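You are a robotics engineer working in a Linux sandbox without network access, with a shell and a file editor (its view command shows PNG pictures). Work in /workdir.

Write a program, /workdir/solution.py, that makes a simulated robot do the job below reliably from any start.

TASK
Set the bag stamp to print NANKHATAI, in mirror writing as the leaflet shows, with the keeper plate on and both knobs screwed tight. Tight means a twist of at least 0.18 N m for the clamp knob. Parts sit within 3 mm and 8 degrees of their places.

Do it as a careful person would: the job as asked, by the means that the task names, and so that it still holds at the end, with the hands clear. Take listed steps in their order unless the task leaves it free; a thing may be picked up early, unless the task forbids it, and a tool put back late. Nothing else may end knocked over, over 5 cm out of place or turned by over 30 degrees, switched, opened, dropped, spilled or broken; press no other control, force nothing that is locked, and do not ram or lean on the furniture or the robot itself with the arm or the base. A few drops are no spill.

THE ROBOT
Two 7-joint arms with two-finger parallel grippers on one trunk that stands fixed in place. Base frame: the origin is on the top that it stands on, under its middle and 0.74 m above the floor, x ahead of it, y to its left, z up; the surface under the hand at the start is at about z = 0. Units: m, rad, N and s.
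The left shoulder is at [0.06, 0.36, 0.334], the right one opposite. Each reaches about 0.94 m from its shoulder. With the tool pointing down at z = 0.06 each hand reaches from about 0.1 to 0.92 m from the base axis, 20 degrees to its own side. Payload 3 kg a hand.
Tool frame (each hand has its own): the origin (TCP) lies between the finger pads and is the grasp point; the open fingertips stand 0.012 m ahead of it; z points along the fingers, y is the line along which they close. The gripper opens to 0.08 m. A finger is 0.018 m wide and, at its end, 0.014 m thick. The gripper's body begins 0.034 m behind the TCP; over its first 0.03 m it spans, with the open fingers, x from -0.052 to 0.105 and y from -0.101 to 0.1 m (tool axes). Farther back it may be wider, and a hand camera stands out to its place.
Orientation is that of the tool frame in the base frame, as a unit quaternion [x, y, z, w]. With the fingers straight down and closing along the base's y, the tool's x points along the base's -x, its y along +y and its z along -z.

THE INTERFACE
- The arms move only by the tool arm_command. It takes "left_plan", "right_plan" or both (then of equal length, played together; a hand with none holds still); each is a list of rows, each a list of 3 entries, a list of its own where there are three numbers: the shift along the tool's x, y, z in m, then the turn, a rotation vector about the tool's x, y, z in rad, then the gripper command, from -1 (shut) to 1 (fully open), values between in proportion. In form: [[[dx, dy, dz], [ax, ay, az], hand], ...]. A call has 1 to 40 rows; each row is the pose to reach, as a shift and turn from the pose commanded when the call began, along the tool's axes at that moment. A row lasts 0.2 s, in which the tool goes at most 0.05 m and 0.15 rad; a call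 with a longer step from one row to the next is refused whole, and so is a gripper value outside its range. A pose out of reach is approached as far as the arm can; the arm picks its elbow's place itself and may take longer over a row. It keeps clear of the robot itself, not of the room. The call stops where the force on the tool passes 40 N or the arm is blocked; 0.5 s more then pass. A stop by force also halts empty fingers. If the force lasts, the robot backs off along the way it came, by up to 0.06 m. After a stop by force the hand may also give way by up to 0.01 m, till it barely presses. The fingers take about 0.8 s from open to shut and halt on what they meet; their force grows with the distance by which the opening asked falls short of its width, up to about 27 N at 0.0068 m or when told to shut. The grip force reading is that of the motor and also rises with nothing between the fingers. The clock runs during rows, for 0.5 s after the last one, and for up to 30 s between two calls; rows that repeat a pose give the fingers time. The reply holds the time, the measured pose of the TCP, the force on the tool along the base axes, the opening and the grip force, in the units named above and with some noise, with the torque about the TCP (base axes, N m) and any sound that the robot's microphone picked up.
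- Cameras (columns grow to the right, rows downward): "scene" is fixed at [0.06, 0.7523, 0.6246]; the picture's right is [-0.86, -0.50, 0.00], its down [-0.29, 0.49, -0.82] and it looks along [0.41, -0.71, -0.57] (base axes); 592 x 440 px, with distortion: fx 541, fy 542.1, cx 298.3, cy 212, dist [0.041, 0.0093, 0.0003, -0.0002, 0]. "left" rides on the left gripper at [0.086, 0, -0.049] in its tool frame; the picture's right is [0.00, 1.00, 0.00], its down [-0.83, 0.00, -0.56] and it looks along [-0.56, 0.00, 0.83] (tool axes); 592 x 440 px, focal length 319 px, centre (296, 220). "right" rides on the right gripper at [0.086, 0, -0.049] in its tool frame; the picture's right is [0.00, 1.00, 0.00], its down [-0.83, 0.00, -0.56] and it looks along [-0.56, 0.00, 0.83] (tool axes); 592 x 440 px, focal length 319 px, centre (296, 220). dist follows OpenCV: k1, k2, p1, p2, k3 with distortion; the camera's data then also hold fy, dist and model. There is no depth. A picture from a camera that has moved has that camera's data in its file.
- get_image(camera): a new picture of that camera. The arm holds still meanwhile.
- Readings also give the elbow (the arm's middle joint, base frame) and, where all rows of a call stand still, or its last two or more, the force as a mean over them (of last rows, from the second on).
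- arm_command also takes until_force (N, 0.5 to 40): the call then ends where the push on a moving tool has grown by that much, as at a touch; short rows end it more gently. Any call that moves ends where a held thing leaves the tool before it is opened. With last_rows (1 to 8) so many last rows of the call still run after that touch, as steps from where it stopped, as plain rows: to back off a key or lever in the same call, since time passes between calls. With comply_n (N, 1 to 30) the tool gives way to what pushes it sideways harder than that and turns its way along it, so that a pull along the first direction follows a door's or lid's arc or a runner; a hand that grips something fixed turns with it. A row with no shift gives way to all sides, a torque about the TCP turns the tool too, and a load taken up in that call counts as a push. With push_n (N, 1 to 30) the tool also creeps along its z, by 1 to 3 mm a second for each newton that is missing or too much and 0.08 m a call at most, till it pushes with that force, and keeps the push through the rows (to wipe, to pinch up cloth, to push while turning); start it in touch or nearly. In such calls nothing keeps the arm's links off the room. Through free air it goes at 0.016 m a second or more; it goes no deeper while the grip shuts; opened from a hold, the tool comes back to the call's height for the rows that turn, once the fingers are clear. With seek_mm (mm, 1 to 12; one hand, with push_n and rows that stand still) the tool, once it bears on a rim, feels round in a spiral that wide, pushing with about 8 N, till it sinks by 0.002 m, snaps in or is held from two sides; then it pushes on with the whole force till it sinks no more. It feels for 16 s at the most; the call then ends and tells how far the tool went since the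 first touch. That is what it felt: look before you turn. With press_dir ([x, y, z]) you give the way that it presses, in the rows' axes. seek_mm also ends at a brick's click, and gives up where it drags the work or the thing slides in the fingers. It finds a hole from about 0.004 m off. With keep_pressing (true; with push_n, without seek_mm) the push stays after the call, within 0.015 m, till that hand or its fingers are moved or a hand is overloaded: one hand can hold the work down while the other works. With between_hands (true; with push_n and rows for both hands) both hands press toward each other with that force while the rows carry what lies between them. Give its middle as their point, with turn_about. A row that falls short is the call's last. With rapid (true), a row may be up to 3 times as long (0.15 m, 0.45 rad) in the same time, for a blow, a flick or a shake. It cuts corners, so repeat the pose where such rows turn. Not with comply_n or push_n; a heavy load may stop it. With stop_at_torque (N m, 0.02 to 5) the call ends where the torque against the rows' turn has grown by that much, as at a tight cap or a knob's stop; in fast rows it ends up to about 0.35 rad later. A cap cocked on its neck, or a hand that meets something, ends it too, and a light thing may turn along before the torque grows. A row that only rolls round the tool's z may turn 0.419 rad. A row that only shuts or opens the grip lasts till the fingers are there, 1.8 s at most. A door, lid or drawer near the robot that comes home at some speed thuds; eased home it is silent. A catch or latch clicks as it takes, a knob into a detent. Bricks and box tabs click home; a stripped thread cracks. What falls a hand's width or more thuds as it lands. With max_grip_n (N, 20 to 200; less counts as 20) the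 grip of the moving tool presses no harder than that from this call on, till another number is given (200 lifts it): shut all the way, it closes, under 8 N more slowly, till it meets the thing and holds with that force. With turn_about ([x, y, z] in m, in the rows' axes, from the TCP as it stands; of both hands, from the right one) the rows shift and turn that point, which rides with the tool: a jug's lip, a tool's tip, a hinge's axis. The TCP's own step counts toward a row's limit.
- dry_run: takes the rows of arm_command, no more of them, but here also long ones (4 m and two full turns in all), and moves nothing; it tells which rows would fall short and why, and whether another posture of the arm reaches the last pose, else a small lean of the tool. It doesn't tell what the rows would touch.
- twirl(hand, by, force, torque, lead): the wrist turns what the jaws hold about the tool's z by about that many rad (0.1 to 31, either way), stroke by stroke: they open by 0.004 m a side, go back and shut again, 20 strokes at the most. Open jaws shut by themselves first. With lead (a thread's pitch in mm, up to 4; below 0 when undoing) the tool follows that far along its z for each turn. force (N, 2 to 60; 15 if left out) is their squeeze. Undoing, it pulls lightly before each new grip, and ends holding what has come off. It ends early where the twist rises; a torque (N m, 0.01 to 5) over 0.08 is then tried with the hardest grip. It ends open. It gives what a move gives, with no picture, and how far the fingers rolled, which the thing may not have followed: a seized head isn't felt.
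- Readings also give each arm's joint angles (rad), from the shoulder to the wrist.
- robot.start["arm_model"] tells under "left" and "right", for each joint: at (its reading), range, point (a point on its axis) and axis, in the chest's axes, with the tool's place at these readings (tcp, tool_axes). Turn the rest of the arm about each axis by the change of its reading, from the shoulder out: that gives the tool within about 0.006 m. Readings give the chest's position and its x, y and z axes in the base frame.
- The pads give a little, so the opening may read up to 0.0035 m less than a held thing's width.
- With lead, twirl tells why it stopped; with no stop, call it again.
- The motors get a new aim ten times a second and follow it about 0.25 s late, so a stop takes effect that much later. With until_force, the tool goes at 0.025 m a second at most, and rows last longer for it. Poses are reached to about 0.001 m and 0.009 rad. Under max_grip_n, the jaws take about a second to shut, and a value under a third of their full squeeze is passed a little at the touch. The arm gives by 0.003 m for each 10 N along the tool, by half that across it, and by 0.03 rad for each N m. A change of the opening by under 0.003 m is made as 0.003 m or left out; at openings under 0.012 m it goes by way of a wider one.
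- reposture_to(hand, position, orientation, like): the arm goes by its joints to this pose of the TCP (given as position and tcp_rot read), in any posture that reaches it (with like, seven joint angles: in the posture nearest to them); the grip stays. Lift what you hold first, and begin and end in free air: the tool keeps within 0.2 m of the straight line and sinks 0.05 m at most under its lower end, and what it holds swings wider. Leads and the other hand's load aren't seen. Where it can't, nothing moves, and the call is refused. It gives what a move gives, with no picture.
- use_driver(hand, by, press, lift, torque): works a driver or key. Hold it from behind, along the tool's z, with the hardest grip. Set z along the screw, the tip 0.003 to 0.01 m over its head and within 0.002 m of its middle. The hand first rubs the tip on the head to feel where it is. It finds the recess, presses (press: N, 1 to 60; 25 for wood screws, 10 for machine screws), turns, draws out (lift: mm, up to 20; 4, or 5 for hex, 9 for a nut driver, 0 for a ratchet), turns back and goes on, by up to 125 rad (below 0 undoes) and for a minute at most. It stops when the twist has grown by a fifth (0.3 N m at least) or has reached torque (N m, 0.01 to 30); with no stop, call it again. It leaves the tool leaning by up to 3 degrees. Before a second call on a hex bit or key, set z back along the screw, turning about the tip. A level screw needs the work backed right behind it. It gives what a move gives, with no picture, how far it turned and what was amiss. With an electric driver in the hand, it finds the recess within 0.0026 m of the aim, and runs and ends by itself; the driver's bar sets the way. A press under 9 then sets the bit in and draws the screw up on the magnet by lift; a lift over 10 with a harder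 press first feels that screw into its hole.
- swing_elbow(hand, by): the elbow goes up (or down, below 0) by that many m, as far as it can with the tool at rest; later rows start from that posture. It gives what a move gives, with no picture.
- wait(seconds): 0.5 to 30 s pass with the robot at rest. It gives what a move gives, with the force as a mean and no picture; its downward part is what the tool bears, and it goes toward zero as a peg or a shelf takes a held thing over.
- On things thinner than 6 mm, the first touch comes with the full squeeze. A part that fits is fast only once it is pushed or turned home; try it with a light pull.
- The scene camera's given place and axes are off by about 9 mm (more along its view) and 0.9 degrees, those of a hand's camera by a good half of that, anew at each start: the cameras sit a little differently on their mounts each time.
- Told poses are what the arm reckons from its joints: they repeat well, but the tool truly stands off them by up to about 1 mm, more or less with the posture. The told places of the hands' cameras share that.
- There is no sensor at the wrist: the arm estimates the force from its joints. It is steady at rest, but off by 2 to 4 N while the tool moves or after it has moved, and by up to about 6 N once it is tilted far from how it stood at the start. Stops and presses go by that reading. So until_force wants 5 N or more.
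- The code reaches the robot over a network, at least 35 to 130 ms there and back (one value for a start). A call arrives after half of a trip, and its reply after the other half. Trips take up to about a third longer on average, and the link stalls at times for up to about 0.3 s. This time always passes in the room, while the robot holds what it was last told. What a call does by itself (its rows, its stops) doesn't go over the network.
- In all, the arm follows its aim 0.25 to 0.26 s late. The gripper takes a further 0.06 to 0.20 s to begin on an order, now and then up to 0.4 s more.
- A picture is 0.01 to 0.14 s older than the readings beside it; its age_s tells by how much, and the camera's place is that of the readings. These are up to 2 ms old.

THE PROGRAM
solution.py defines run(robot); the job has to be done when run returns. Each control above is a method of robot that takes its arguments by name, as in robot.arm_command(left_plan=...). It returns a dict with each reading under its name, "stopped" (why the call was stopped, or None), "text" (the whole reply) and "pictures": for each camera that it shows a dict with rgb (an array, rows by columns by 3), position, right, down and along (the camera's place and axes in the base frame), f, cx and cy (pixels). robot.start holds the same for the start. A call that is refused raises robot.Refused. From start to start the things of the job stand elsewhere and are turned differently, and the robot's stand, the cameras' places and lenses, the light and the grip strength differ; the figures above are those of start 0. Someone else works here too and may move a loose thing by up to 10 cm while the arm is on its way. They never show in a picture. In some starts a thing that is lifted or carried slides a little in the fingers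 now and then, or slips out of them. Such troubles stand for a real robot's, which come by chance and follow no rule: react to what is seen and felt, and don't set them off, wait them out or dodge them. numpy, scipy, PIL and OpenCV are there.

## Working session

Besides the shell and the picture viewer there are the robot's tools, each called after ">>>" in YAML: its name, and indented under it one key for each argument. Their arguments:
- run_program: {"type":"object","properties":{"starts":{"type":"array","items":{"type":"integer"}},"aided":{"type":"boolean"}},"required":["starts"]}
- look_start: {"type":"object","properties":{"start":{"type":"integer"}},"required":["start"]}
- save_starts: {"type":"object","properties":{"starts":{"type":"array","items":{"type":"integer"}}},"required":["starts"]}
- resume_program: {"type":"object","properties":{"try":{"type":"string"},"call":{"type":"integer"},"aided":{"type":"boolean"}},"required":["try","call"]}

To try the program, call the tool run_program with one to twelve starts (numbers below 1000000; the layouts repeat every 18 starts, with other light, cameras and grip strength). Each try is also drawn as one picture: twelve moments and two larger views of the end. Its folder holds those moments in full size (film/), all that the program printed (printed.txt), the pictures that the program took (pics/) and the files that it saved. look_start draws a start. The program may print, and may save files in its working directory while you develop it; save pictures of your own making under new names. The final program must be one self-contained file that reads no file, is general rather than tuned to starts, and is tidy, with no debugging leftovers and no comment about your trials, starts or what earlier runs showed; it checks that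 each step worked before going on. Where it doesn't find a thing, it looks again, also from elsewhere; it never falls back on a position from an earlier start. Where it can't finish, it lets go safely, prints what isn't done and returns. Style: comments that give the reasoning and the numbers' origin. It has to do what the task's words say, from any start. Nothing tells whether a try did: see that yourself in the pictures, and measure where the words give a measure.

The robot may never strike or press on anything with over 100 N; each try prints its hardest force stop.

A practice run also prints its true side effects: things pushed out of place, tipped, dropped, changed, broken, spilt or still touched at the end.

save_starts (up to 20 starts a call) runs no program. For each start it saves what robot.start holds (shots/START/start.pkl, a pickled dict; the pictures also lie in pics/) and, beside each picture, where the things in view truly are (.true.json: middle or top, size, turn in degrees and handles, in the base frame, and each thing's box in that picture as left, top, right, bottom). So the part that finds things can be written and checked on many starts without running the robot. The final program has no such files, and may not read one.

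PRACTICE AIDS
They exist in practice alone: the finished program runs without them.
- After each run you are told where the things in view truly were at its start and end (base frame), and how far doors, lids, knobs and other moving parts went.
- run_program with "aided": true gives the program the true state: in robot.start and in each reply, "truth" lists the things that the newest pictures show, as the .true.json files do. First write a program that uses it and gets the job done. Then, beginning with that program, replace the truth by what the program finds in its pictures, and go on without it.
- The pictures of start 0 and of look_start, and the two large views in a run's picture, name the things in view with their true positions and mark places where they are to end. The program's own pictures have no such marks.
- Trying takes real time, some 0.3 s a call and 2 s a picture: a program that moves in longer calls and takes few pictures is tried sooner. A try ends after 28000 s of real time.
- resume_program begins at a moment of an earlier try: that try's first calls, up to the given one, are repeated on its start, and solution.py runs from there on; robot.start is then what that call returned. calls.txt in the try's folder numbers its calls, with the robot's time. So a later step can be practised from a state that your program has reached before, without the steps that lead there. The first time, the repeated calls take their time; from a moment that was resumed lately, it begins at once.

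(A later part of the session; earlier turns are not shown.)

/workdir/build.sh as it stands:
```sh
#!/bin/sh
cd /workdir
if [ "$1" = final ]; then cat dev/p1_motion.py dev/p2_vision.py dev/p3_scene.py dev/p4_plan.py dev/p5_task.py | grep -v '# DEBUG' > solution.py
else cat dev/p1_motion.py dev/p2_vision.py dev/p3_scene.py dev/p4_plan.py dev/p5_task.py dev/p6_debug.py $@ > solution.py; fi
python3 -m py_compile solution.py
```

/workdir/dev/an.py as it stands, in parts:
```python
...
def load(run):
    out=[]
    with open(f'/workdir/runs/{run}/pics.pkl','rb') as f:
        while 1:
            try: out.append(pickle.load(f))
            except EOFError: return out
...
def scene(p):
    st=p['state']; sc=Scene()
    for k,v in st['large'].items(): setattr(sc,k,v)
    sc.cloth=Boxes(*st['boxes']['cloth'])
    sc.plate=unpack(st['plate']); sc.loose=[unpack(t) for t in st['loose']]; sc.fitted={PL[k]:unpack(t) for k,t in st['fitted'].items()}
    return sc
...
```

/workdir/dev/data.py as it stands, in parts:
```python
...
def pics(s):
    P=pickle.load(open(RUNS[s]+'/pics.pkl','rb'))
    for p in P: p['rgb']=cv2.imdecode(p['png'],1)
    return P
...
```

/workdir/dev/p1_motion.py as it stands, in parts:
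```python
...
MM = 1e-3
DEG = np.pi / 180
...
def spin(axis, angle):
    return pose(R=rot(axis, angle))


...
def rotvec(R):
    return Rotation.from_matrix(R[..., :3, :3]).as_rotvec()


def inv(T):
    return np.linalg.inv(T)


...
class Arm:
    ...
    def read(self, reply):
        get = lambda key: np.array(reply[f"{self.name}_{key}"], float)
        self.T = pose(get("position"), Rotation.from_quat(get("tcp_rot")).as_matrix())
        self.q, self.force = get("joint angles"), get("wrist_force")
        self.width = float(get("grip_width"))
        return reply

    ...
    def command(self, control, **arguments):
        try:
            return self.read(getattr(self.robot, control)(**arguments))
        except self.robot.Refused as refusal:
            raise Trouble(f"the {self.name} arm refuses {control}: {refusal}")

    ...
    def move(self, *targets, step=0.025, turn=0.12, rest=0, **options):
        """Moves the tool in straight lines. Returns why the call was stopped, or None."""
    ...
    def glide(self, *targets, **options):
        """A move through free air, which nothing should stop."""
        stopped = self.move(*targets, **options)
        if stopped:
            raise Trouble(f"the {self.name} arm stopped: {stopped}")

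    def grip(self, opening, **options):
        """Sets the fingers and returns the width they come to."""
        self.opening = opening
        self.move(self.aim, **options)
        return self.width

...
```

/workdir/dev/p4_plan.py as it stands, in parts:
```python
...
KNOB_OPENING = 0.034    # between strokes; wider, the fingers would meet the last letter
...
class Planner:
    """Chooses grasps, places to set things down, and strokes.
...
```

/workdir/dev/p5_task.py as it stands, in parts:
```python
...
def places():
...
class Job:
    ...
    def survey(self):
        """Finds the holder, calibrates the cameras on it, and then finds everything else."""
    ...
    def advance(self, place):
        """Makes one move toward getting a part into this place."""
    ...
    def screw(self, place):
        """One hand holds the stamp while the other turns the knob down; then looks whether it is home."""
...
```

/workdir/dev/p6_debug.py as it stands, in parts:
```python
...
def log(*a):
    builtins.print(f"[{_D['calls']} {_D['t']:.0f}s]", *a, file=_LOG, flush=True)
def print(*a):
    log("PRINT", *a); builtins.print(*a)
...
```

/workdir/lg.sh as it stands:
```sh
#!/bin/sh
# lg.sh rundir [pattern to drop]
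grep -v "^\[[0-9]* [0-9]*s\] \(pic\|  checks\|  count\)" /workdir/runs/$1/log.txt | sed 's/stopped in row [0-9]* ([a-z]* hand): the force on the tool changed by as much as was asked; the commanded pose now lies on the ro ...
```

```bash
cd /workdir; ./lg.sh 022_start6 | sed -n '/the keeper plate is on/,$p' | grep -v STOPPED | sed 's/stopped in row \([0-9]*\) ([a-z]* hand): the torque.*as far along as the tool got/TORQ\1/' | cut -c1-140 | head -150
```

```text
[633 1014s] the keeper plate is on
[633 1014s] take knob [ 0.31 -0.31  0.01] right c1.6 w25/35 tilt -0 roll 0 at [ 0.  0. 16.] low 12.0
[642 1028s] lower None above -0.2 [-1.   1.5  1.5]
[644 1030s] REFUSED reposture_to it found no way there; nothing moved
[650 1038s] held knob 0.98 56 [ 0.05 -0.07  0.29] [ 0.01  0.07 -0.  ]
[650 1038s] holder 0.72 185 [-0.86 -0.2  -0.17] -0.18582126231399562
[653 1044s] lower TOUCH above 0.8 [-0.2  2.6  2. ]
[657 1047s] holder 0.82 304 [ 0.56 -1.14  0.36] 0.1188220280384237
[659 1052s] steady left [-72.   0.  51.] -7.016709298534876e-15
[665 1061s] holder 0.86 356 [-0.66  0.79 -0.03] 0.04865755444739096
[668 1066s] lower TOUCH above 6.8 [-0.5 -0.7  1.1]
[669 1068s] pressing [-0.8  0.7 12.3] [-0.24 -0.39  0.39]
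[675 1076s] holder 0.69 395 [ 0.59 -0.53  0.06] -0.07703377178314781
[675 1076s] knob [(0.33, 23, np.float64(21.7)), (0.26, 18, np.float64(23.7)), (0.97, 68, np.float64(28.0)), (0.96, 67, np.float64(28.2)), (0
[678 1082s] lower None above 0.6 [0.  2.1 0.9]
[681 1087s] stroke 2.6 None None [-0.8  1.5  1.6]
[685 1096s] stroke 5.2 None None [0.1 0.4 0.6]
[689 1105s] stroke 7.9 None None [-1.2  1.1 -0.3]
[693 1114s] stroke 10.5 None None [-0.7  0.8 -0.1]
[697 1124s] stroke 13.1 None None [-0.5  1.6  0.3]
[701 1132s] stroke 15.7 None None [-0.7  0.6  0.4]
[705 1141s] stroke 18.3 None None [-0.8  0.3  0.2]
[709 1150s] stroke 20.9 None None [-0.3  0.9  0.5]
[713 1158s] stroke 23.6 None None [-0.5  1.5  0.8]
[717 1167s] stroke 26.2 None None [-1.   1.5 -0.2]
[721 1176s] stroke 28.8 None None [-0.1  1.2 -0.7]
[725 1183s] stroke 31.4 None None [-1.1  0.7 -0.8]
[729 1193s] stroke 34.1 None None [-0.6  1.5 -0.2]
[733 1201s] stroke 36.7 None None [0.7 1.2 0.4]
[739 1215s] stroke 38.3 stopped in row 10 (right hand): the torque grew by the amount asked; the commanded pose is now the measured one 0.1 
[745 1227s] stroke 38.4 stopped in row 2 (right hand): the torque grew by the amount asked; the commanded pose is now the measured one 0.17 
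[751 1239s] stroke 38.6 stopped in row 2 (right hand): the torque grew by the amount asked; the commanded pose is now the measured one 0.030
[757 1250s] stroke 38.7 stopped in row 2 (right hand): the torque grew by the amount asked; the commanded pose is now the measured one 0.109
[763 1262s] stroke 38.8 stopped in row 2 (right hand): the torque grew by the amount asked; the commanded pose is now the measured one 0.11 
[767 1269s] stroke 41.5 None None [-1.1  1.  -0.1]
[773 1282s] stroke 41.6 stopped in row 2 (right hand): the torque grew by the amount asked; the commanded pose is now the measured one 0.019
[779 1293s] stroke 41.7 stopped in row 2 (right hand): the torque grew by the amount asked; the commanded pose is now the measured one 0.03 
[785 1305s] stroke 41.8 stopped in row 2 (right hand): the torque grew by the amount asked; the commanded pose is now the measured one -0.01
[791 1318s] stroke 42.4 stopped in row 5 (right hand): the torque grew by the amount asked; the commanded pose is now the measured one 0.020
[797 1330s] stroke 43.0 stopped in row 5 (right hand): the torque grew by the amount asked; the commanded pose is now the measured one 0.06 
[801 1339s] stroke 45.7 None None [ 0.3  0.2 -0.4]
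[805 1349s] stroke 48.3 None None [-0.9  1.8  0.2]
[811 1365s] stroke 50.6 stopped in row 14 (right hand): the torque grew by the amount asked; the commanded pose is now the measured one 0.14
[817 1376s] SHORT (np.float64(0.004072464108829394), np.float64(0.002827991176352696)) [ 1.17  0.09 -0.1   2.83  0.03  0.21  0.86] ['time: 1
[819 1381s] PRINT the knob turns on and on
[825 1391s] find holder 0.91 [-0.42 -0.57 -0.2 ] -0.5191857060706576
[831 1401s] knob [(0.78, 47, np.float64(23.5)), (0.95, 57, np.float64(24.7)), (1.0, 60, np.float64(25.5)), (1.0, 60, np.float64(26.3)), (0.9
[833 1405s] steady right [-73.84   1.06  53.85] 44.999999999999986
[839 1415s] holder 0.86 541 [ 0.58  0.24 -0.17] 0.06171017018668843
[842 1420s] lower TOUCH above 7.2 [-0.2  1.5  2.1]
[843 1422s] pressing [ 0.  -1.1 11.8] [-0.56 -0.44 -0.24]
[849 1430s] holder 0.92 242 [-1.11 -0.76  0.03] -0.007831119255846687
[849 1430s] knob [(0.93, 64, np.float64(22.4)), (0.94, 65, np.float64(22.6)), (0.93, 64, np.float64(22.9)), (0.45, 31, np.float64(26.9)), (0
[852 1436s] lower None above -0.4 [-0.4 -2.4  0.6]
[857 1447s] stroke 0.7 stopped in row 5 (left hand): the torque grew by the amount asked; the commanded pose is now the measured one 0.08 [ 
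[863 1459s] stroke 0.8 stopped in row 3 (left hand): the torque grew by the amount asked; the commanded pose is now the measured one 0.03000
[867 1468s] stroke 3.4 None None [-0.6 -0.4  0.9]
[873 1480s] stroke 3.6 stopped in row 3 (left hand): the torque grew by the amount asked; the commanded pose is now the measured one 0.07 [-
[879 1492s] stroke 3.8 stopped in row 3 (left hand): the torque grew by the amount asked; the commanded pose is now the measured one 0.13999
[885 1505s] stroke 4.5 stopped in row 5 (left hand): the torque grew by the amount asked; the commanded pose is now the measured one -0.0400
[891 1517s] stroke 4.8 stopped in row 3 (left hand): the torque grew by the amount asked; the commanded pose is now the measured one -0.0200
[897 1529s] stroke 5.0 stopped in row 3 (left hand): the torque grew by the amount asked; the commanded pose is now the measured one 0.1 [-0
[903 1541s] stroke 5.2 stopped in row 3 (left hand): the torque grew by the amount asked; the commanded pose is now the measured one 0.07999
[909 1554s] stroke 6.5 stopped in row 9 (left hand): the torque grew by the amount asked; the commanded pose is now the measured one 0.15 [-
[915 1566s] stroke 6.8 stopped in row 3 (left hand): the torque grew by the amount asked; the commanded pose is now the measured one -0.0099
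[921 1578s] stroke 7.0 stopped in row 3 (left hand): the torque grew by the amount asked; the commanded pose is now the measured one 0.18000
[927 1590s] stroke 7.2 stopped in row 3 (left hand): the torque grew by the amount asked; the commanded pose is now the measured one 0.06 [-
[933 1603s] stroke 7.9 stopped in row 5 (left hand): the torque grew by the amount asked; the commanded pose is now the measured one 0.00999
[939 1616s] stroke 9.2 stopped in row 8 (left hand): the torque grew by the amount asked; the commanded pose is now the measured one 0.06000
[945 1632s] stroke 11.4 stopped in row 14 (left hand): the torque grew by the amount asked; the commanded pose is now the measured one -0.00
[949 1642s] stroke 14.0 None None [-1.1 -0.1  1.1]
[955 1655s] stroke 14.3 stopped in row 4 (left hand): the torque grew by the amount asked; the commanded pose is now the measured one 0.2 [-
[961 1667s] stroke 14.6 stopped in row 3 (left hand): the torque grew by the amount asked; the commanded pose is now the measured one 0.11 [
[967 1679s] stroke 14.8 stopped in row 3 (left hand): the torque grew by the amount asked; the commanded pose is now the measured one 0.07 [
[973 1692s] stroke 15.5 stopped in row 6 (left hand): the torque grew by the amount asked; the commanded pose is now the measured one 0.16 [
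[977 1700s] stroke 18.1 None None [-1.1 -1.5  1. ]
[983 1713s] stroke 18.4 stopped in row 3 (left hand): the torque grew by the amount asked; the commanded pose is now the measured one 0.11 [
[989 1725s] stroke 18.7 stopped in row 3 (left hand): the torque grew by the amount asked; the commanded pose is now the measured one 0.0900
[995 1736s] stroke 19.0 stopped in row 3 (left hand): the torque grew by the amount asked; the commanded pose is now the measured one 0.0600
[1001 1749s] stroke 19.9 stopped in row 6 (left hand): the torque grew by the amount asked; the commanded pose is now the measured one -0.03
[1007 1765s] stroke 22.2 stopped in row 13 (left hand): the torque grew by the amount asked; the commanded pose is now the measured one 0.01
[1013 1778s] stroke 22.4 stopped in row 3 (left hand): the torque grew by the amount asked; the commanded pose is now the measured one 0.090
[1017 1785s] stroke 25.1 None None [-0.4 -2.8  0.6]
[1023 1801s] stroke 26.9 stopped in row 11 (left hand): the torque grew by the amount asked; the commanded pose is now the measured one 0.12
[1029 1816s] stroke 28.1 stopped in row 9 (left hand): the torque grew by the amount asked; the commanded pose is now the measured one -0.03
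[1033 1824s] stroke 30.8 None None [-1.5 -1.3  1.2]
[1037 1833s] stroke 33.4 None None [-1.6 -0.9  0.2]
[1041 1840s] stroke 36.0 None None [-0.8 -0.3  1.1]
[1047 1853s] stroke 36.3 stopped in row 3 (left hand): the torque grew by the amount asked; the commanded pose is now the measured one 0.1 [
[1053 1865s] stroke 36.6 stopped in row 3 (left hand): the torque grew by the amount asked; the commanded pose is now the measured one -0.01
[1059 1880s] stroke 38.4 stopped in row 11 (left hand): the torque grew by the amount asked; the commanded pose is now the measured one 0.10
[1063 1889s] stroke 41.1 None None [-1.7 -0.8  0.6]
[1069 1903s] stroke 41.3 stopped in row 2 (left hand): the torque grew by the amount asked; the commanded pose is now the measured one 0.009
[1073 1911s] stroke 43.9 None None [-1.3 -1.8  1.4]
[1079 1924s] stroke 44.3 stopped in row 4 (left hand): the torque grew by the amount asked; the commanded pose is now the measured one 0.019
[1085 1936s] stroke 44.4 stopped in row 2 (left hand): the torque grew by the amount asked; the commanded pose is now the measured one -0.01
[1091 1948s] stroke 44.7 stopped in row 3 (left hand): the torque grew by the amount asked; the commanded pose is now the measured one 0.120
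[1097 1959s] stroke 44.9 stopped in row 2 (left hand): the torque grew by the amount asked; the commanded pose is now the measured one 0.07 
[1103 1972s] stroke 45.8 stopped in row 6 (left hand): the torque grew by the amount asked; the commanded pose is now the measured one 0.2 [
[1107 1980s] stroke 48.4 None None [-1.3 -2.  -0.2]
[1113 1993s] stroke 48.7 stopped in row 3 (left hand): the torque grew by the amount asked; the commanded pose is now the measured one 0.05 
[1117 2001s] stroke 51.3 None None [-0.1 -1.1  0.7]
[1123 2012s] SHORT (np.float64(0.004015859723691924), np.float64(0.0052549911739943524)) [ 0.31  0.87  1.13  2.22 -1.3   1.64 -0.16] ['time:
[1125 2016s] PRINT the knob turns on and on
[1131 2027s] find holder 0.91 [-0.31  1.34  0.2 ] -0.6249193087298482
[1137 2037s] knob [(0.78, 47, np.float64(23.6)), (0.83, 50, np.float64(24.6)), (0.97, 58, np.float64(25.6)), (1.0, 60, np.float64(26.3)), (1
[1139 2042s] steady left [-73.84   1.06  53.85] 44.999999999999986
[1145 2054s] holder 0.86 564 [-0.1   0.62 -0.15] 0.007527799788833477
[1148 2060s] lower TOUCH above 6.6 [-0.3 -1.8  3.8]
[1149 2061s] pressing [-0.7 -0.8 11.7] [-0.17  0.02  0.85]
[1155 2070s] holder 0.75 274 [ 0.55 -1.18 -0.05] 0.2483454771340327
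[1155 2070s] knob [(0.87, 61, np.float64(22.3)), (0.89, 62, np.float64(22.6)), (0.89, 62, np.float64(22.8)), (0.71, 50, np.float64(23.3)), (
[1158 2076s] lower None above 0.3 [ 1.1  1.  -0.2]
[1163 2087s] stroke 0.3 stopped in row 3 (right hand): the torque grew by the amount asked; the commanded pose is now the measured one 0.009
[1169 2098s] stroke 0.6 stopped in row 3 (right hand): the torque grew by the amount asked; the commanded pose is now the measured one 0.05 
[1173 2106s] stroke 3.3 None None [ 1.7  0.9 -0.7]
[1179 2124s] stroke 5.7 stopped in row 14 (right hand): the torque grew by the amount asked; the commanded pose is now the measured one 0.05
[1183 2133s] stroke 8.3 None None [ 0.1  1.1 -0.3]
[1187 2143s] stroke 10.9 None None [ 1.1  0.3 -0.4]
[1193 2157s] stroke 11.5 stopped in row 4 (right hand): the torque grew by the amount asked; the commanded pose is now the measured one -0.0
[1197 2165s] stroke 14.1 None None [ 0.5  0.6 -0.8]
[1203 2178s] stroke 14.2 stopped in row 2 (right hand): the torque grew by the amount asked; the commanded pose is now the measured one -0.1
[1207 2188s] stroke 16.9 None None [0.8 1.7 0.7]
[1213 2200s] stroke 17.0 stopped in row 2 (right hand): the torque grew by the amount asked; the commanded pose is now the measured one 0.01
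[1219 2212s] stroke 17.3 stopped in row 3 (right hand): the torque grew by the amount asked; the commanded pose is now the measured one 0.17
[1225 2224s] stroke 17.7 stopped in row 3 (right hand): the torque grew by the amount asked; the commanded pose is now the measured one 0.20
[1231 2235s] stroke 18.1 stopped in row 3 (right hand): the torque grew by the amount asked; the commanded pose is now the measured one 0.09
[1237 2247s] stroke 18.2 stopped in row 2 (right hand): the torque grew by the amount asked; the commanded pose is now the measured one -0.0
[1243 2259s] stroke 18.5 stopped in row 3 (right hand): the torque grew by the amount asked; the commanded pose is now the measured one 0.19
[1247 2266s] stroke 21.2 None None [-0.2  1.8 -2. ]
[1253 2279s] stroke 21.5 stopped in row 4 (right hand): the torque grew by the amount asked; the commanded pose is now the measured one 0.00
[1259 2291s] stroke 21.9 stopped in row 3 (right hand): the torque grew by the amount asked; the commanded pose is now the measured one 0.09
[1265 2307s] stroke 24.4 stopped in row 14 (right hand): the torque grew by the amount asked; the commanded pose is now the measured one 0.1
[1269 2317s] stroke 27.0 None None [1.  1.2 0.6]
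[1275 2332s] stroke 27.9 stopped in row 6 (right hand): the torque grew by the amount asked; the commanded pose is now the measured one 0.06
[1281 2344s] stroke 28.3 stopped in row 3 (right hand): the torque grew by the amount asked; the commanded pose is now the measured one -0.0
[1287 2357s] stroke 28.6 stopped in row 4 (right hand): the torque grew by the amount asked; the commanded pose is now the measured one 0.13
[1293 2369s] stroke 29.1 stopped in row 3 (right hand): the torque grew by the amount asked; the commanded pose is now the measured one -0.0
[1299 2381s] stroke 29.5 stopped in row 3 (right hand): the torque grew by the amount asked; the commanded pose is now the measured one 0.19
[1305 2394s] stroke 30.0 stopped in row 4 (right hand): the torque grew by the amount asked; the commanded pose is now the measured one 0.01
[1311 2406s] stroke 30.3 stopped in row 3 (right hand): the torque grew by the amount asked; the commanded pose is now the measured one -0.0
[1317 2420s] stroke 31.8 stopped in row 9 (right hand): the torque grew by the amount asked; the commanded pose is now the measured one 0.09
[1321 2429s] stroke 34.4 None None [ 0.3  0.6 -0.4]
[1325 2439s] stroke 37.0 None None [ 0.   0.6 -0.8]
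[1329 2449s] stroke 39.6 None None [0.6 1.5 0.3]
[1335 2462s] stroke 40.0 stopped in row 3 (right hand): the torque grew by the amount asked; the commanded pose is now the measured one 0.21
[1341 2475s] stroke 40.5 stopped in row 4 (right hand): the torque grew by the amount asked; the commanded pose is now the measured one -0.0
[1347 2487s] stroke 40.9 stopped in row 3 (right hand): the torque grew by the amount asked; the commanded pose is now the measured one -0.0
[1351 2497s] stroke 43.5 None None [ 0.4  1.6 -0.2]
[1355 2507s] stroke 46.1 None None [-0.1  1.2 -0.7]
```

```bash
cd /workdir
cat > dev/t45.py <<'EOF'
import pickle,sys,numpy as np
for run in sys.argv[1:]:
    print(run); last={}
    with open(f'/workdir/runs/{run}/pics.pkl','rb') as f:
        i=0
        while True:
            try: p=pickle.load(f)
            except EOFError: break
            tr=p['truth'] or []; h=[t for t in tr if 'holder' in t['name']]
            if h:
                h=h[0]
                for t in tr:
                    if 'knob' in t['name'] and t['centre'][2]>.025:
                        a=np.radians(h['yaw']); d=np.array(t['centre'][:2])-h['centre'][:2]; x=d@[np.cos(a),np.sin(a)]
                        if abs(abs(x)-.115)<.004:
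                            k=x>0; v=(round((t['yaw']-h['yaw'])%360,1),round(t['centre'][2]*1e3,1))
                            if k not in last or abs(v[0]-last[k][0])>.6: print('  pic',i,'call',p['state']['call'],p['label'],'stud',k,v,'holder',h['yaw'])
                            last[k]=v
            i+=1
EOF
python3 dev/t45.py 022_start3 022_start6 022_start8 022_start12 022_start15; python3 - <<'EOF'
import pickle
with open('/workdir/runs/022_start6/pics.pkl','rb') as f:
    while True:
        try: p=pickle.load(f)
        except EOFError: break
print([t for t in p['truth'] if 'knob' in t['name']])
EOF
ls runs/022_start6; tail -5 runs/022_start6/calls.txt | cut -c1-300
```

```text
022_start3
  pic 87 call 492 insert stud False (264.0, 90.0) holder 9.0
  pic 88 call 499 release stud False (265.0, 34.0) holder 9.0
  pic 91 call 591 look stud False (57.0, 29.0) holder 8.0
  pic 97 call 2365 screw stud False (215.0, 28.0) holder 8.0
  pic 103 call 2410 insert stud True (57.0, 89.0) holder 8.0
  pic 107 call 2693 screw stud True (9.0, 28.0) holder 8.0
  pic 107 call 2693 screw stud False (216.0, 28.0) holder 8.0
022_start6
  pic 117 call 650 insert stud True (235.0, 89.0) holder -10.0
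  pic 118 call 657 release stud True (238.0, 34.0) holder -11.0
  pic 121 call 822 look stud True (200.0, 28.0) holder -11.0
  pic 127 call 1128 look stud True (192.0, 28.0) holder -12.0
  pic 133 call 1374 look stud True (184.0, 28.0) holder -12.0
  pic 139 call 1524 screw stud True (182.0, 28.0) holder -13.0
  pic 141 call 1547 insert stud False (152.0, 88.0) holder -13.0
  pic 142 call 1554 release stud False (150.0, 34.0) holder -12.0
  pic 142 call 1554 release stud True (181.0, 28.0) holder -12.0
  pic 145 call 1717 screw stud False (114.0, 28.0) holder -13.0
022_start8
  pic 78 call 446 insert stud False (78.0, 90.0) holder 165.0
  pic 82 call 1025 look stud False (34.0, 28.0) holder 165.0
  pic 88 call 2772 look stud False (17.0, 28.0) holder 165.0
  pic 100 call 2880 insert stud True (223.0, 89.0) holder 165.0
  pic 104 call 3573 look stud True (175.0, 28.0) holder 165.0
  pic 104 call 3573 look stud False (18.0, 28.0) holder 165.0
  pic 110 call 4890 look stud True (163.0, 28.0) holder 165.0
  pic 110 call 4890 look stud False (21.0, 28.0) holder 165.0
  pic 115 call 4918 screw stud True (164.0, 28.0) holder 165.0
  pic 116 call 5709 look stud True (158.0, 28.0) holder 164.0
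  pic 116 call 5709 look stud False (23.0, 28.0) holder 164.0
  pic 124 call 6941 look stud True (153.0, 28.0) holder 164.0
  pic 124 call 6941 look stud False (26.0, 28.0) holder 164.0
022_start12
  pic 101 call 557 insert stud False (81.0, 89.0) holder 154.0
  pic 105 call 1091 look stud False (49.0, 28.0) holder 154.0
  pic 111 call 1353 look stud False (35.0, 28.0) holder 148.0
  pic 117 call 1396 screw stud False (34.0, 28.0) holder 148.0
  pic 119 call 1420 insert stud True (43.0, 89.0) holder 148.0
  pic 123 call 1934 look stud False (36.0, 28.0) holder 148.0
  pic 123 call 1934 look stud True (2.0, 28.0) holder 148.0
022_start15
  pic 116 call 619 insert stud False (222.0, 89.0) holder 168.0
  pic 120 call 1103 look stud False (175.0, 28.0) holder 168.0
  pic 126 call 2139 screw stud False (165.0, 28.0) holder 168.0
  pic 128 call 2162 insert stud True (351.0, 89.0) holder 168.0
  pic 129 call 2169 release stud True (350.0, 34.0) holder 168.0
  pic 132 call 2398 screw stud True (308.0, 28.0) holder 168.0
[{'name': 'clamp knob', 'centre': [0.196, 0.059, 0.028], 'size': [0.026, 0.026, 0.012], 'yaw': 101.0, 'tilt': 0, 'foot_top_z': [0.022, 0.034]}, {'name': 'clamp knob', 'centre': [0.42, 0.007, 0.028], 'size': [0.026, 0.026, 0.012], 'yaw': 168.0, 'tilt': 0, 'foot_top_z': [0.022, 0.034]}]
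calls.txt
film
film.png
log.txt
pics
pics.pkl
printed.txt
solution.py
1719 3259.3 s reposture_to
1720 3261.7 s reposture_to
1721 3263.1 s arm_command
1722 3266.2 s reposture_to
1723 3267.9 s reposture_to
```

```bash
cd /workdir; grep "SHORT" runs/022_start3/log.txt | sed -n '1p;10,11p' | cut -c1-700; grep -c SHORT runs/022_start*/log.txt; for s in 3 6 8 12 15; do echo start $s; grep " is on" runs/022_start$s/log.txt | tr '\n' ' ' | sed 's/ is on//g; s/letter //g'; echo; done; ls -la --time-style=full-iso runs/022_start*/log.txt runs/022_start3/solution.py
```

```text
[542 789s] SHORT (np.float64(0.00359503863564666), np.float64(0.00974347640376992)) [ 0.4   0.78  0.85  2.19 -1.04  0.66 -0.61] ['time: 788.8', 'left_grip_width: 0.0251', 'left_gripper_force: 37.0', 'right_still pressing with: 12', 'right_grip_width: 0.0', 'right_gripper_force: 29.0']
[582 888s] SHORT (np.float64(0.003328013776012373), np.float64(0.012648941989912644)) [ 0.79  0.57  0.47  2.24 -0.59  0.45  1.74] ['time: 888.1', 'left_grip_width: 0.0338', 'left_gripper_force: 0.2', 'right_still pressing with: 12', 'right_grip_width: 0.0', 'right_gripper_force: 29.3']
[587 896s] SHORT (np.float64(0.006095662989386782), np.float64(0.0019945297567607943)) [0.07 0.49 0.45 2.21 0.08 1.22 0.35] ['time: 896.5', 'left_grip_width: 0.0338', 'left_gripper_force: 0.2', 'right_grip_width: 0.0', 'right_gripper_force: 29.1']
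runs/022_start12/log.txt:4
runs/022_start15/log.txt:4
runs/022_start3/log.txt:13
runs/022_start6/log.txt:8
runs/022_start8/log.txt:9
start 3
[111 183s] 1 (N) [132 210s] 2 (A) [158 248s] 3 (N) [339 473s] 4 (K) [360 506s] 5 (H) [381 532s] 6 (A) [402 559s] 7 (T) [423 585s] 8 (A) [448 618s] 9 (I) [478 675s] the keeper plate [2371 4263s] knob 1 [2699 4868s] knob 2 
start 6
[129 219s] 1 (N) [152 247s] 2 (A) [367 565s] 3 (N) [393 602s] 4 (K) [414 632s] 5 (H) [440 684s] 6 (A) [461 714s] 7 (T) [580 920s] 8 (A) [602 952s] 9 (I) [633 1014s] the keeper plate [1530 2886s] knob 1 [1723 3268s] knob 2 
start 8
[129 220s] 1 (N) [151 248s] 2 (A) [190 317s] 3 (N) [213 347s] 4 (K) [234 373s] 5 (H) [258 406s] 6 (A) [279 440s] 7 (T) [326 521s] 8 (A) [399 631s] 9 (I) [429 674s] the keeper plate [2839 5069s] knob 1 
start 12
[147 237s] 1 (N) [168 270s] 2 (A) [384 624s] 3 (N) [406 651s] 4 (K) [427 679s] 5 (H) [448 705s] 6 (A) [469 733s] 7 (T) [492 765s] 8 (A) [513 794s] 9 (I) [543 839s] the keeper plate [1402 2463s] knob 1 
start 15
[125 210s] 1 (N) [146 240s] 2 (A) [222 341s] 3 (N) [244 385s] 4 (K) [485 767s] 5 (H) [506 792s] 6 (A) [527 821s] 7 (T) [548 849s] 8 (A) [573 884s] 9 (I) [603 942s] the keeper plate [2145 3907s] knob 1 [2404 4411s] knob 2 
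-rw-r--r-- 1 agent agent  88789 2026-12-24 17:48:28.875794616 +0000 runs/022_start12/log.txt
-rw-r--r-- 1 agent agent 112524 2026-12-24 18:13:48.452552292 +0000 runs/022_start15/log.txt
-rw-r--r-- 1 agent agent 130534 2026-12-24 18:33:16.022388550 +0000 runs/022_start3/log.txt
-rw-r--r-- 1 agent agent 125738 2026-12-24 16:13:33.500023899 +0000 runs/022_start3/solution.py
-rw-r--r-- 1 agent agent  71637 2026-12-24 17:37:16.678246858 +0000 runs/022_start6/log.txt
-rw-r--r-- 1 agent agent 339586 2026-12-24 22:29:32.898986507 +0000 runs/022_start8/log.txt
```

```bash
cd /workdir; cat > dev/e24.py <<'EOF'
def _turn(self, P, stroke):
    arm, turned = self.arm, 0
    def truth():
        o = self.robot.r.get_image(camera=arm.name); t = [t for t in o["truth"] if "knob" in t["name"] and t["centre"][2] > .025]; h = [t for t in o["truth"] if "holder" in t["name"]]
        return (t[0]["yaw"] if t else None, h[0]["yaw"] if h else None)
    def tq(n):
        return np.array([arm.command("wait", seconds=0.5)[f"{arm.name}_ft_torque"][2] for _ in range(n)])
    log("stroke", stroke, truth())
    while turned < 36.9:
        by = min(stroke, 37 - turned)
        arm.grip(0); arm.move(P @ spin(2, by), turn=0.4); turned += by
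        arm.grip(KNOB_OPENING); arm.glide(P, turn=0.4)
    z = tq(8); log("open", z.mean(), z.std(), truth())
    arm.grip(0)
    for a in [20, 40, 55, 60, 65, 70, 75, 80, 85, 90, 100, 120]:
        arm.move(P @ spin(2, a * DEG), turn=0.1); z = tq(6)
        log("inc", a, "%.3f" % z.mean(), z, "w %.1f" % (arm.width / MM), truth())
    arm.grip(KNOB_OPENING); z = tq(8); log("open", z.mean(), z.std(), truth())
    arm.glide(P, turn=0.4)
    for limit, turn in ((0.5, 0.2), (0.4, 0.2), (0.35, .2), (0.5, 0.4), (0.4, 0.4), (0.3, 0.05)):
        arm.grip(0); stopped = arm.move(P @ spin(2, stroke / 2), turn=turn, stop_at_torque=limit); z = tq(4)
        log("limit", limit, turn, bool(stopped), "rolled %.2f" % rotvec(inv(P) @ arm.T)[2], z, truth())
        arm.grip(KNOB_OPENING); arm.glide(P, turn=0.4)
    for limit in (0.2, 0.25, 0.3, 0.4):
        r = arm.command("twirl", hand=arm.name, by=1.5, torque=limit, lead=1); arm.aim = arm.T
        log("twirl", limit, r["stopped"], [l for l in r["text"].split("\n") if ": [" not in l][-3:], truth())
        arm.grip(KNOB_OPENING); arm.glide(P, turn=0.4)
    arm.grip(0)
    for a in [-2, -4, -8, -12, -20, -30]:
        arm.move(P @ spin(2, a * DEG), turn=0.1); z = tq(6)
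        log("undo", a, "%.3f" % z.mean(), z, truth())
    arm.grip(KNOB_OPENING)
    raise SystemExit
Job.turn_home = _turn
_st = Planner.steadying
def _steadying(self, arms, stud):
    global PITCH, TYPE_HEIGHT
    PITCH, TYPE_HEIGHT = 23.5, 14
    try: return _st(self, arms, stud)
    finally: PITCH, TYPE_HEIGHT = 18, 31
Planner.steadying = _steadying
def _work(self):
    self.survey(); self.scene.complete = lambda: True
    place = self.places[10]
    try:
        if place not in self.scene.fitted: self.advance(place)
        self.screw(place)
    except SystemExit: pass
Job.work = _work
EOF
python3 dev/resume.py 018_start3 36 dev/e24.py
```

```text
[162 280s] pic 36 _screw right
RESUME AT CALL 476
```

>>> resume_program:
  try: "018_start3"
  call: 162
  aided: true

```text
start 3: the program ran to its end; ended at 714 s after 327 calls; force stops 0; side effects: none; picture: runs/023_start3/film.png
truly, at the start (base frame, m): stamp holder middle [0.303, -0.138, 0.017], turned 8.0 degrees; letter n block middle [0.285, 0.264, 0.024], turned 13.0 degrees; letter a block middle [0.417, 0.3, 0.024], turned 173.0 degrees; letter n block middle [0.243, 0.269, 0.024], turned 131.0 degrees; letter k block middle [0.483, 0.269, 0.011], turned 79.0 degrees; letter h block middle [0.325, 0.131, 0.024], turned -121.0 degrees; letter a block middle [0.382, 0.159, 0.024], turned -48.0 degrees; letter t block middle [0.279, 0.071, 0.007], turned -141.0 degrees; letter a block middle [0.404, 0.08, 0.007], turned 68.0 degrees; letter i block middle [0.463, 0.239, 0.007], turned -170.0 degrees; keeper plate middle [0.353, -0.297, 0.022], turned 1.0 degrees; clamp knob middle [0.31, -0.351, 0.014], turned -156.0 degrees; stamp leaflet middle [0.622, -0.03, 0.133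], turned -92.0 degrees; letter l block middle [0.405, 0.235, 0.024], turned -90.0 degrees; keeper board middle [0.353, -0.317, 0.01], turned -89.0 degrees; letter board middle [0.335, 0.21, 0.004], turned -90.0 degrees
truly, at the end (base frame, m): stamp holder middle [0.303, -0.136, 0.017], turned 8.0 degrees; letter n block middle [0.285, 0.264, 0.024], turned 13.0 degrees; letter a block middle [0.417, 0.3, 0.024], turned 173.0 degrees; letter n block middle [0.243, 0.269, 0.024], turned 131.0 degrees; letter k block middle [0.483, 0.269, 0.011], turned 79.0 degrees; letter h block middle [0.325, 0.131, 0.024], turned -121.0 degrees; letter a block middle [0.382, 0.159, 0.024], turned -48.0 degrees; letter t block middle [0.279, 0.071, 0.007], turned -141.0 degrees; letter a block middle [0.404, 0.08, 0.007], turned 68.0 degrees; letter i block middle [0.463, 0.239, 0.007], turned -170.0 degrees; keeper plate middle [0.304, -0.136, 0.02], turned 8.0 degrees; clamp knob middle [0.189, -0.152, 0.028], turned 121.0 degrees; red towel middle [0.47, -0.584, 0.021], its own corners [[0.528, -0.678, 0.004], [0.454, -0.61, 0.001], [0.38, -0.579, 0.005], [0.516, -0.52, 0.007]], 20% lying open
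Not done: letter 1 (N) is not on; letter 2 (A) is not on; letter 3 (N) is not on; letter 4 (K) is not on; letter 5 (H) is not on; letter 6 (A) is not on; letter 7 (T) is not on; letter 8 (A) is not on; letter 9 (I) is not on; knob 1 is not tight; knob 2 is not on
```

```bash
cd /workdir; ./lg.sh 023_start3 | cut -c1-330; grep twirl runs/023_start3/log.txt | cut -c1-600
```

```text
[3 292s] steady right [-90.91   0.    36.68] -25.000000000000007
[8 300s] holder 0.81 526 [-0.59 -0.19 -0.07] 0.09740521067160901
[11 305s] lower TOUCH above 7.1 [0.2 2.2 0.5]
[12 307s] pressing [-3.1  0.9 10.3] [ 0.41  0.28 -0.11]
[19 316s] holder 0.76 379 [ 0.76  0.57 -0.11] 0.07159128599140753
[19 316s] knob [(0.46, 32, np.float64(22.1)), (0.91, 63, np.float64(26.5)), (0.93, 64, np.float64(26.8)), (0.94, 65, np.float64(27.1)), (0.96, 66, np.float64(27.4))] [115.53  -0.68  27.57]
[22 321s] lower None above -0.4 [ 0.2 -1.9  1.9]
[22 321s] stroke 2.617993877991494 (119.0, 8.0)
[90 421s] open 0.035 0.007071067811865477 (156.0, 8.0)
[98 430s] inc 20 0.090 [0.07 0.07 0.09 0.1  0.11 0.1 ] w 25.1 (136.0, 8.0)
[105 438s] inc 40 0.053 [0.05 0.06 0.01 0.11 0.   0.09] w 25.1 (116.0, 8.0)
[112 446s] inc 55 0.067 [-0.04  0.11  0.18 -0.04  0.17  0.02] w 24.7 (107.0, 8.0)
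[119 453s] inc 60 0.060 [0.11 0.06 0.03 0.02 0.09 0.05] w 24.3 (104.0, 8.0)
[126 461s] inc 65 0.220 [0.37 0.   0.3  0.36 0.07 0.22] w 24.3 (100.0, 8.0)
[133 468s] inc 70 0.135 [0.29 0.11 0.29 0.04 0.05 0.03] w 24.3 (96.0, 8.0)
[140 476s] inc 75 0.305 [0.49 0.11 0.2  0.47 0.28 0.28] w 24.3 (92.0, 8.0)
[147 483s] inc 80 0.103 [0.15 0.07 0.15 0.03 0.22 0.  ] w 24.7 (88.0, 8.0)
[154 491s] inc 85 0.147 [0.15 0.19 0.01 0.29 0.19 0.05] w 24.7 (85.0, 8.0)
[161 498s] inc 90 0.308 [0.41 0.24 0.41 0.24 0.45 0.1 ] w 25.1 (84.0, 8.0)
[168 506s] inc 100 0.127 [ 0.22  0.24  0.16  0.14  0.07 -0.07] w 25.1 (84.0, 8.0)
[175 514s] inc 120 0.137 [0.04 0.2  0.08 0.31 0.04 0.15] w 24.7 (82.0, 8.0)
[184 524s] open 0.0 0.007071067811865475 (82.0, 8.0)
[191 535s] limit 0.5 0.2 False rolled 1.31 [-0.03  0.12  0.09 -0.11] (82.0, 8.0)
[195 540s] STOPPED arm_command stopped in row 3 (left hand): the torque grew by the amount asked; the commanded pose is now the measured one
[199 544s] limit 0.4 0.2 True rolled 0.14 [ 0.    0.03 -0.01  0.04] (86.0, 8.0)
[203 548s] STOPPED arm_command stopped in row 2 (left hand): the torque grew by the amount asked; the commanded pose is now the measured one
[207 553s] limit 0.35 0.2 True rolled 0.03 [-0.06 -0.01  0.14  0.14] (87.0, 8.0)
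[211 557s] STOPPED arm_command stopped in row 2 (left hand): the torque grew by the amount asked; the commanded pose is now the measured one
[215 561s] limit 0.5 0.4 True rolled 0.39 [-0.04 -0.02  0.01 -0.07] (85.0, 8.0)
[219 565s] STOPPED arm_command stopped in row 2 (left hand): the torque grew by the amount asked; the commanded pose is now the measured one
[223 569s] limit 0.4 0.4 True rolled 0.07 [-0.07 -0.1  -0.06 -0.04] (91.0, 8.0)
[227 574s] STOPPED arm_command stopped in row 3 (left hand): the torque grew by the amount asked; the commanded pose is now the measured one
[231 578s] limit 0.3 0.05 True rolled 0.05 [-0.14 -0.09  0.01 -0.02] (93.0, 8.0)
[234 593s] STOPPED twirl the twist at the wrist rose to the torque asked for
[234 593s] twirl 0.2 the twist at the wrist rose to the torque asked for ['fingers rolled: 0.227', 'strokes: 2', 'stopped: the twist at the wrist rose to the torque asked for'] (93.0, 8.0)
[237 608s] STOPPED twirl the twist at the wrist rose to the torque asked for
[237 608s] twirl 0.25 the twist at the wrist rose to the torque asked for ['fingers rolled: 0.035', 'strokes: 2', 'stopped: the twist at the wrist rose to the torque asked for'] (93.0, 8.0)
[240 634s] twirl 0.3 None ['right_gripper_force: 28.3', 'fingers rolled: 1.501', 'strokes: 4'] (93.0, 8.0)
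[243 645s] twirl 0.4 None ['right_gripper_force: 28.9', 'fingers rolled: 1.501', 'strokes: 2'] (92.0, 8.0)
[253 656s] undo -2 -0.055 [-0.18 -0.02 -0.01 -0.02 -0.09 -0.01] (94.0, 8.0)
[260 664s] undo -4 0.037 [ 0.   -0.1   0.1   0.02  0.14  0.06] (96.0, 8.0)
[267 671s] undo -8 -0.103 [-0.06 -0.14 -0.15 -0.08 -0.09 -0.1 ] (100.0, 8.0)
[274 679s] undo -12 0.015 [ 0.05 -0.05  0.   -0.03  0.05  0.07] (103.0, 8.0)
[281 686s] undo -20 0.085 [0.06 0.11 0.09 0.05 0.05 0.15] (111.0, 8.0)
[288 694s] undo -30 0.043 [0.04 0.05 0.06 0.03 0.04 0.04] (121.0, 8.0)
[291 697s] route 0 True 3
[295 710s] SHORT (np.float64(0.004083396187570269), np.float64(0.003420825564301287)) [ 0.01  0.36  0.53  2.41 -0.02  0.83 -2.73] ['time: 709.5', 'left_grip_width: 0.0342', 'left_gripper_force: 0.0', 
[296 714s] PRINT Not done: letter 1 (N) is not on; letter 2 (A) is not on; letter 3 (N) is not on; letter 4 (K) is not on; letter 5 (H) is not on; letter 6 (A) is not on; letter 7 (T) is not on; lette
[234 593s] STOPPED twirl the twist at the wrist rose to the torque asked for
[234 593s] twirl 0.2 the twist at the wrist rose to the torque asked for ['fingers rolled: 0.227', 'strokes: 2', 'stopped: the twist at the wrist rose to the torque asked for'] (93.0, 8.0)
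[237 608s] STOPPED twirl the twist at the wrist rose to the torque asked for
[237 608s] twirl 0.25 the twist at the wrist rose to the torque asked for ['fingers rolled: 0.035', 'strokes: 2', 'stopped: the twist at the wrist rose to the torque asked for'] (93.0, 8.0)
[240 634s] twirl 0.3 None ['right_gripper_force: 28.3', 'fingers rolled: 1.501', 'strokes: 4'] (93.0, 8.0)
[243 645s] twirl 0.4 None ['right_gripper_force: 28.9', 'fingers rolled: 1.501', 'strokes: 2'] (92.0, 8.0)
```

```bash
cd /workdir
python3 - <<'EOF'
s=open('/workdir/dev/e24.py').read()
new='''def _turn(self, P, stroke):
    arm, turned = self.arm, 0
    def yaw():
        o = self.robot.r.get_image(camera=arm.name); t = [t for t in o["truth"] if "knob" in t["name"] and t["centre"][2] > .025]
        return t[0]["yaw"]
    y0 = yaw(); D = lambda: round((y0 - yaw() + 180) % 360 - 180)
    def go(a, b, turn, **k):
        arm.glide(P @ spin(2, a * DEG), turn=0.4); arm.grip(0); s = arm.move(P @ spin(2, b * DEG), turn=turn, **k); arm.grip(KNOB_OPENING); return s
    def back():
        if rotvec(inv(P) @ arm.aim)[2] > 1: arm.glide(P @ spin(2, 1), turn=0.4)
    for k in range(14): go(0, 150, 0.4)
    go(0, 40, 0.4); d = D(); log("start", d)
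    for name, strokes in (("fast", [(150, .4), (150, .4)]), ("mid", [(120, .2), (120, .2), (60, .03)]), ("slow", [(120, .1), (60, .1), (60, .1)]), ("slower", [(100, .045), (60, .03), (30, .03), (30, .03)])):
        out = []
        for b, turn in strokes:
            go(0, b, turn); d = D(); out.append((b, turn, d))
        log(name, out)
        if name == "slower": break
        go(d + 20, 0, 0.2); log("reset", D())
    for k in range(2):
        s = go(0, 90, 0.1, stop_at_torque=0.3); a = D(); go(0, 60, 0.05); log("check", bool(s), a, D())
    raise SystemExit
'''
open('/workdir/dev/e25.py','w').write(new+s[s.index('Job.turn_home'):])
EOF
python3 dev/resume.py 018_start3 36 dev/e25.py
```

```text
[162 280s] pic 36 _screw right
RESUME AT CALL 476
```

>>> resume_program:
  try: "018_start3"
  call: 162
  aided: true

```text
start 3: the program ran to its end; ended at 565 s after 186 calls; force stops 0; side effects: none; picture: runs/024_start3/film.png
truly, at the start (base frame, m): stamp holder middle [0.303, -0.138, 0.017], turned 8.0 degrees; letter n block middle [0.285, 0.264, 0.024], turned 13.0 degrees; letter a block middle [0.417, 0.3, 0.024], turned 173.0 degrees; letter n block middle [0.243, 0.269, 0.024], turned 131.0 degrees; letter k block middle [0.483, 0.269, 0.011], turned 79.0 degrees; letter h block middle [0.325, 0.131, 0.024], turned -121.0 degrees; letter a block middle [0.382, 0.159, 0.024], turned -48.0 degrees; letter t block middle [0.279, 0.071, 0.007], turned -141.0 degrees; letter a block middle [0.404, 0.08, 0.007], turned 68.0 degrees; letter i block middle [0.463, 0.239, 0.007], turned -170.0 degrees; keeper plate middle [0.353, -0.297, 0.022], turned 1.0 degrees; clamp knob middle [0.31, -0.351, 0.014], turned -156.0 degrees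; stamp leaflet middle [0.622, -0.03, 0.133], turned -92.0 degrees; letter l block middle [0.405, 0.235, 0.024], turned -90.0 degrees; keeper board middle [0.353, -0.317, 0.01], turned -89.0 degrees; letter board middle [0.335, 0.21, 0.004], turned -90.0 degrees
truly, at the end (base frame, m): stamp holder middle [0.303, -0.136, 0.017], turned 8.0 degrees; letter n block middle [0.285, 0.264, 0.024], turned 13.0 degrees; letter a block middle [0.417, 0.3, 0.024], turned 173.0 degrees; letter n block middle [0.243, 0.269, 0.024], turned 131.0 degrees; letter k block middle [0.483, 0.269, 0.011], turned 79.0 degrees; letter h block middle [0.325, 0.131, 0.024], turned -121.0 degrees; letter a block middle [0.382, 0.159, 0.024], turned -48.0 degrees; letter t block middle [0.279, 0.071, 0.007], turned -141.0 degrees; letter a block middle [0.404, 0.08, 0.007], turned 68.0 degrees; letter i block middle [0.463, 0.239, 0.007], turned -170.0 degrees; keeper plate middle [0.304, -0.136, 0.02], turned 8.0 degrees; clamp knob middle [0.189, -0.151, 0.028], turned 47.0 degrees; red towel middle [0.47, -0.584, 0.021], its own corners [[0.528, -0.678, 0.004], [0.454, -0.61, 0.001], [0.38, -0.579, 0.005], [0.516, -0.52, 0.007]], 20% lying open
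Not done: letter 1 (N) is not on; letter 2 (A) is not on; letter 3 (N) is not on; letter 4 (K) is not on; letter 5 (H) is not on; letter 6 (A) is not on; letter 7 (T) is not on; letter 8 (A) is not on; letter 9 (I) is not on; knob 1 is not tight; knob 2 is not on
```

```bash
cd /workdir; ./lg.sh 024_start3 | cut -c1-230
```

```text
[3 292s] steady right [-90.91   0.    36.68] -25.000000000000007
[8 301s] holder 0.8 514 [-0.07 -0.04 -0.07] 0.0988881980159645
[11 306s] lower TOUCH above 7.3 [-0.3  1.1 -0.5]
[12 308s] pressing [-4.7 -0.9 13.2] [ 0.49 -0.32 -0.38]
[19 317s] holder 0.76 380 [ 0.87  0.27 -0.05] 0.07240192792356986
[19 317s] knob [(0.28, 19, np.float64(22.1)), (0.91, 63, np.float64(26.8)), (0.93, 64, np.float64(27.2)), (0.93, 64, np.float64(27.5)), (0.94, 65, np.float64(27.8))] [115.52  -0.71  27.86]
[22 322s] lower None above 0.3 [ 0.3 -1.   2.5]
[82 417s] start -15
[90 428s] fast [(150, 0.4, 46), (150, 0.4, 73)]
[94 434s] reset 72
[106 458s] mid [(120, 0.2, 72), (120, 0.2, 72), (60, 0.03, 72)]
[110 463s] reset 72
[122 484s] slow [(120, 0.1, 72), (60, 0.1, 72), (60, 0.1, 72)]
[126 490s] reset 71
[142 527s] slower [(100, 0.045, 72), (60, 0.03, 71), (30, 0.03, 71), (30, 0.03, 72)]
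[145 530s] STOPPED arm_command stopped in row 2 (left hand): the torque grew by the amount asked; the commanded pose is now the measured one
[150 539s] check True 71 72
[153 542s] STOPPED arm_command stopped in row 2 (left hand): the torque grew by the amount asked; the commanded pose is now the measured one
[158 552s] check True 71 72
[164 560s] SHORT (np.float64(0.0040211818506529495), np.float64(0.0027906493692910323)) [ 0.01  0.36  0.52  2.41 -0.01  0.82 -2.73] ['time: 560.3', 'left_grip_width: 0.0346', 'left_gripper_force: 0.0'
[165 565s] PRINT Not done: letter 1 (N) is not on; letter 2 (A) is not on; letter 3 (N) is not on; letter 4 (K) is not on; letter 5 (H) is not on; letter 6 (A) is not on; letter 7 (T) is not on; lette
```

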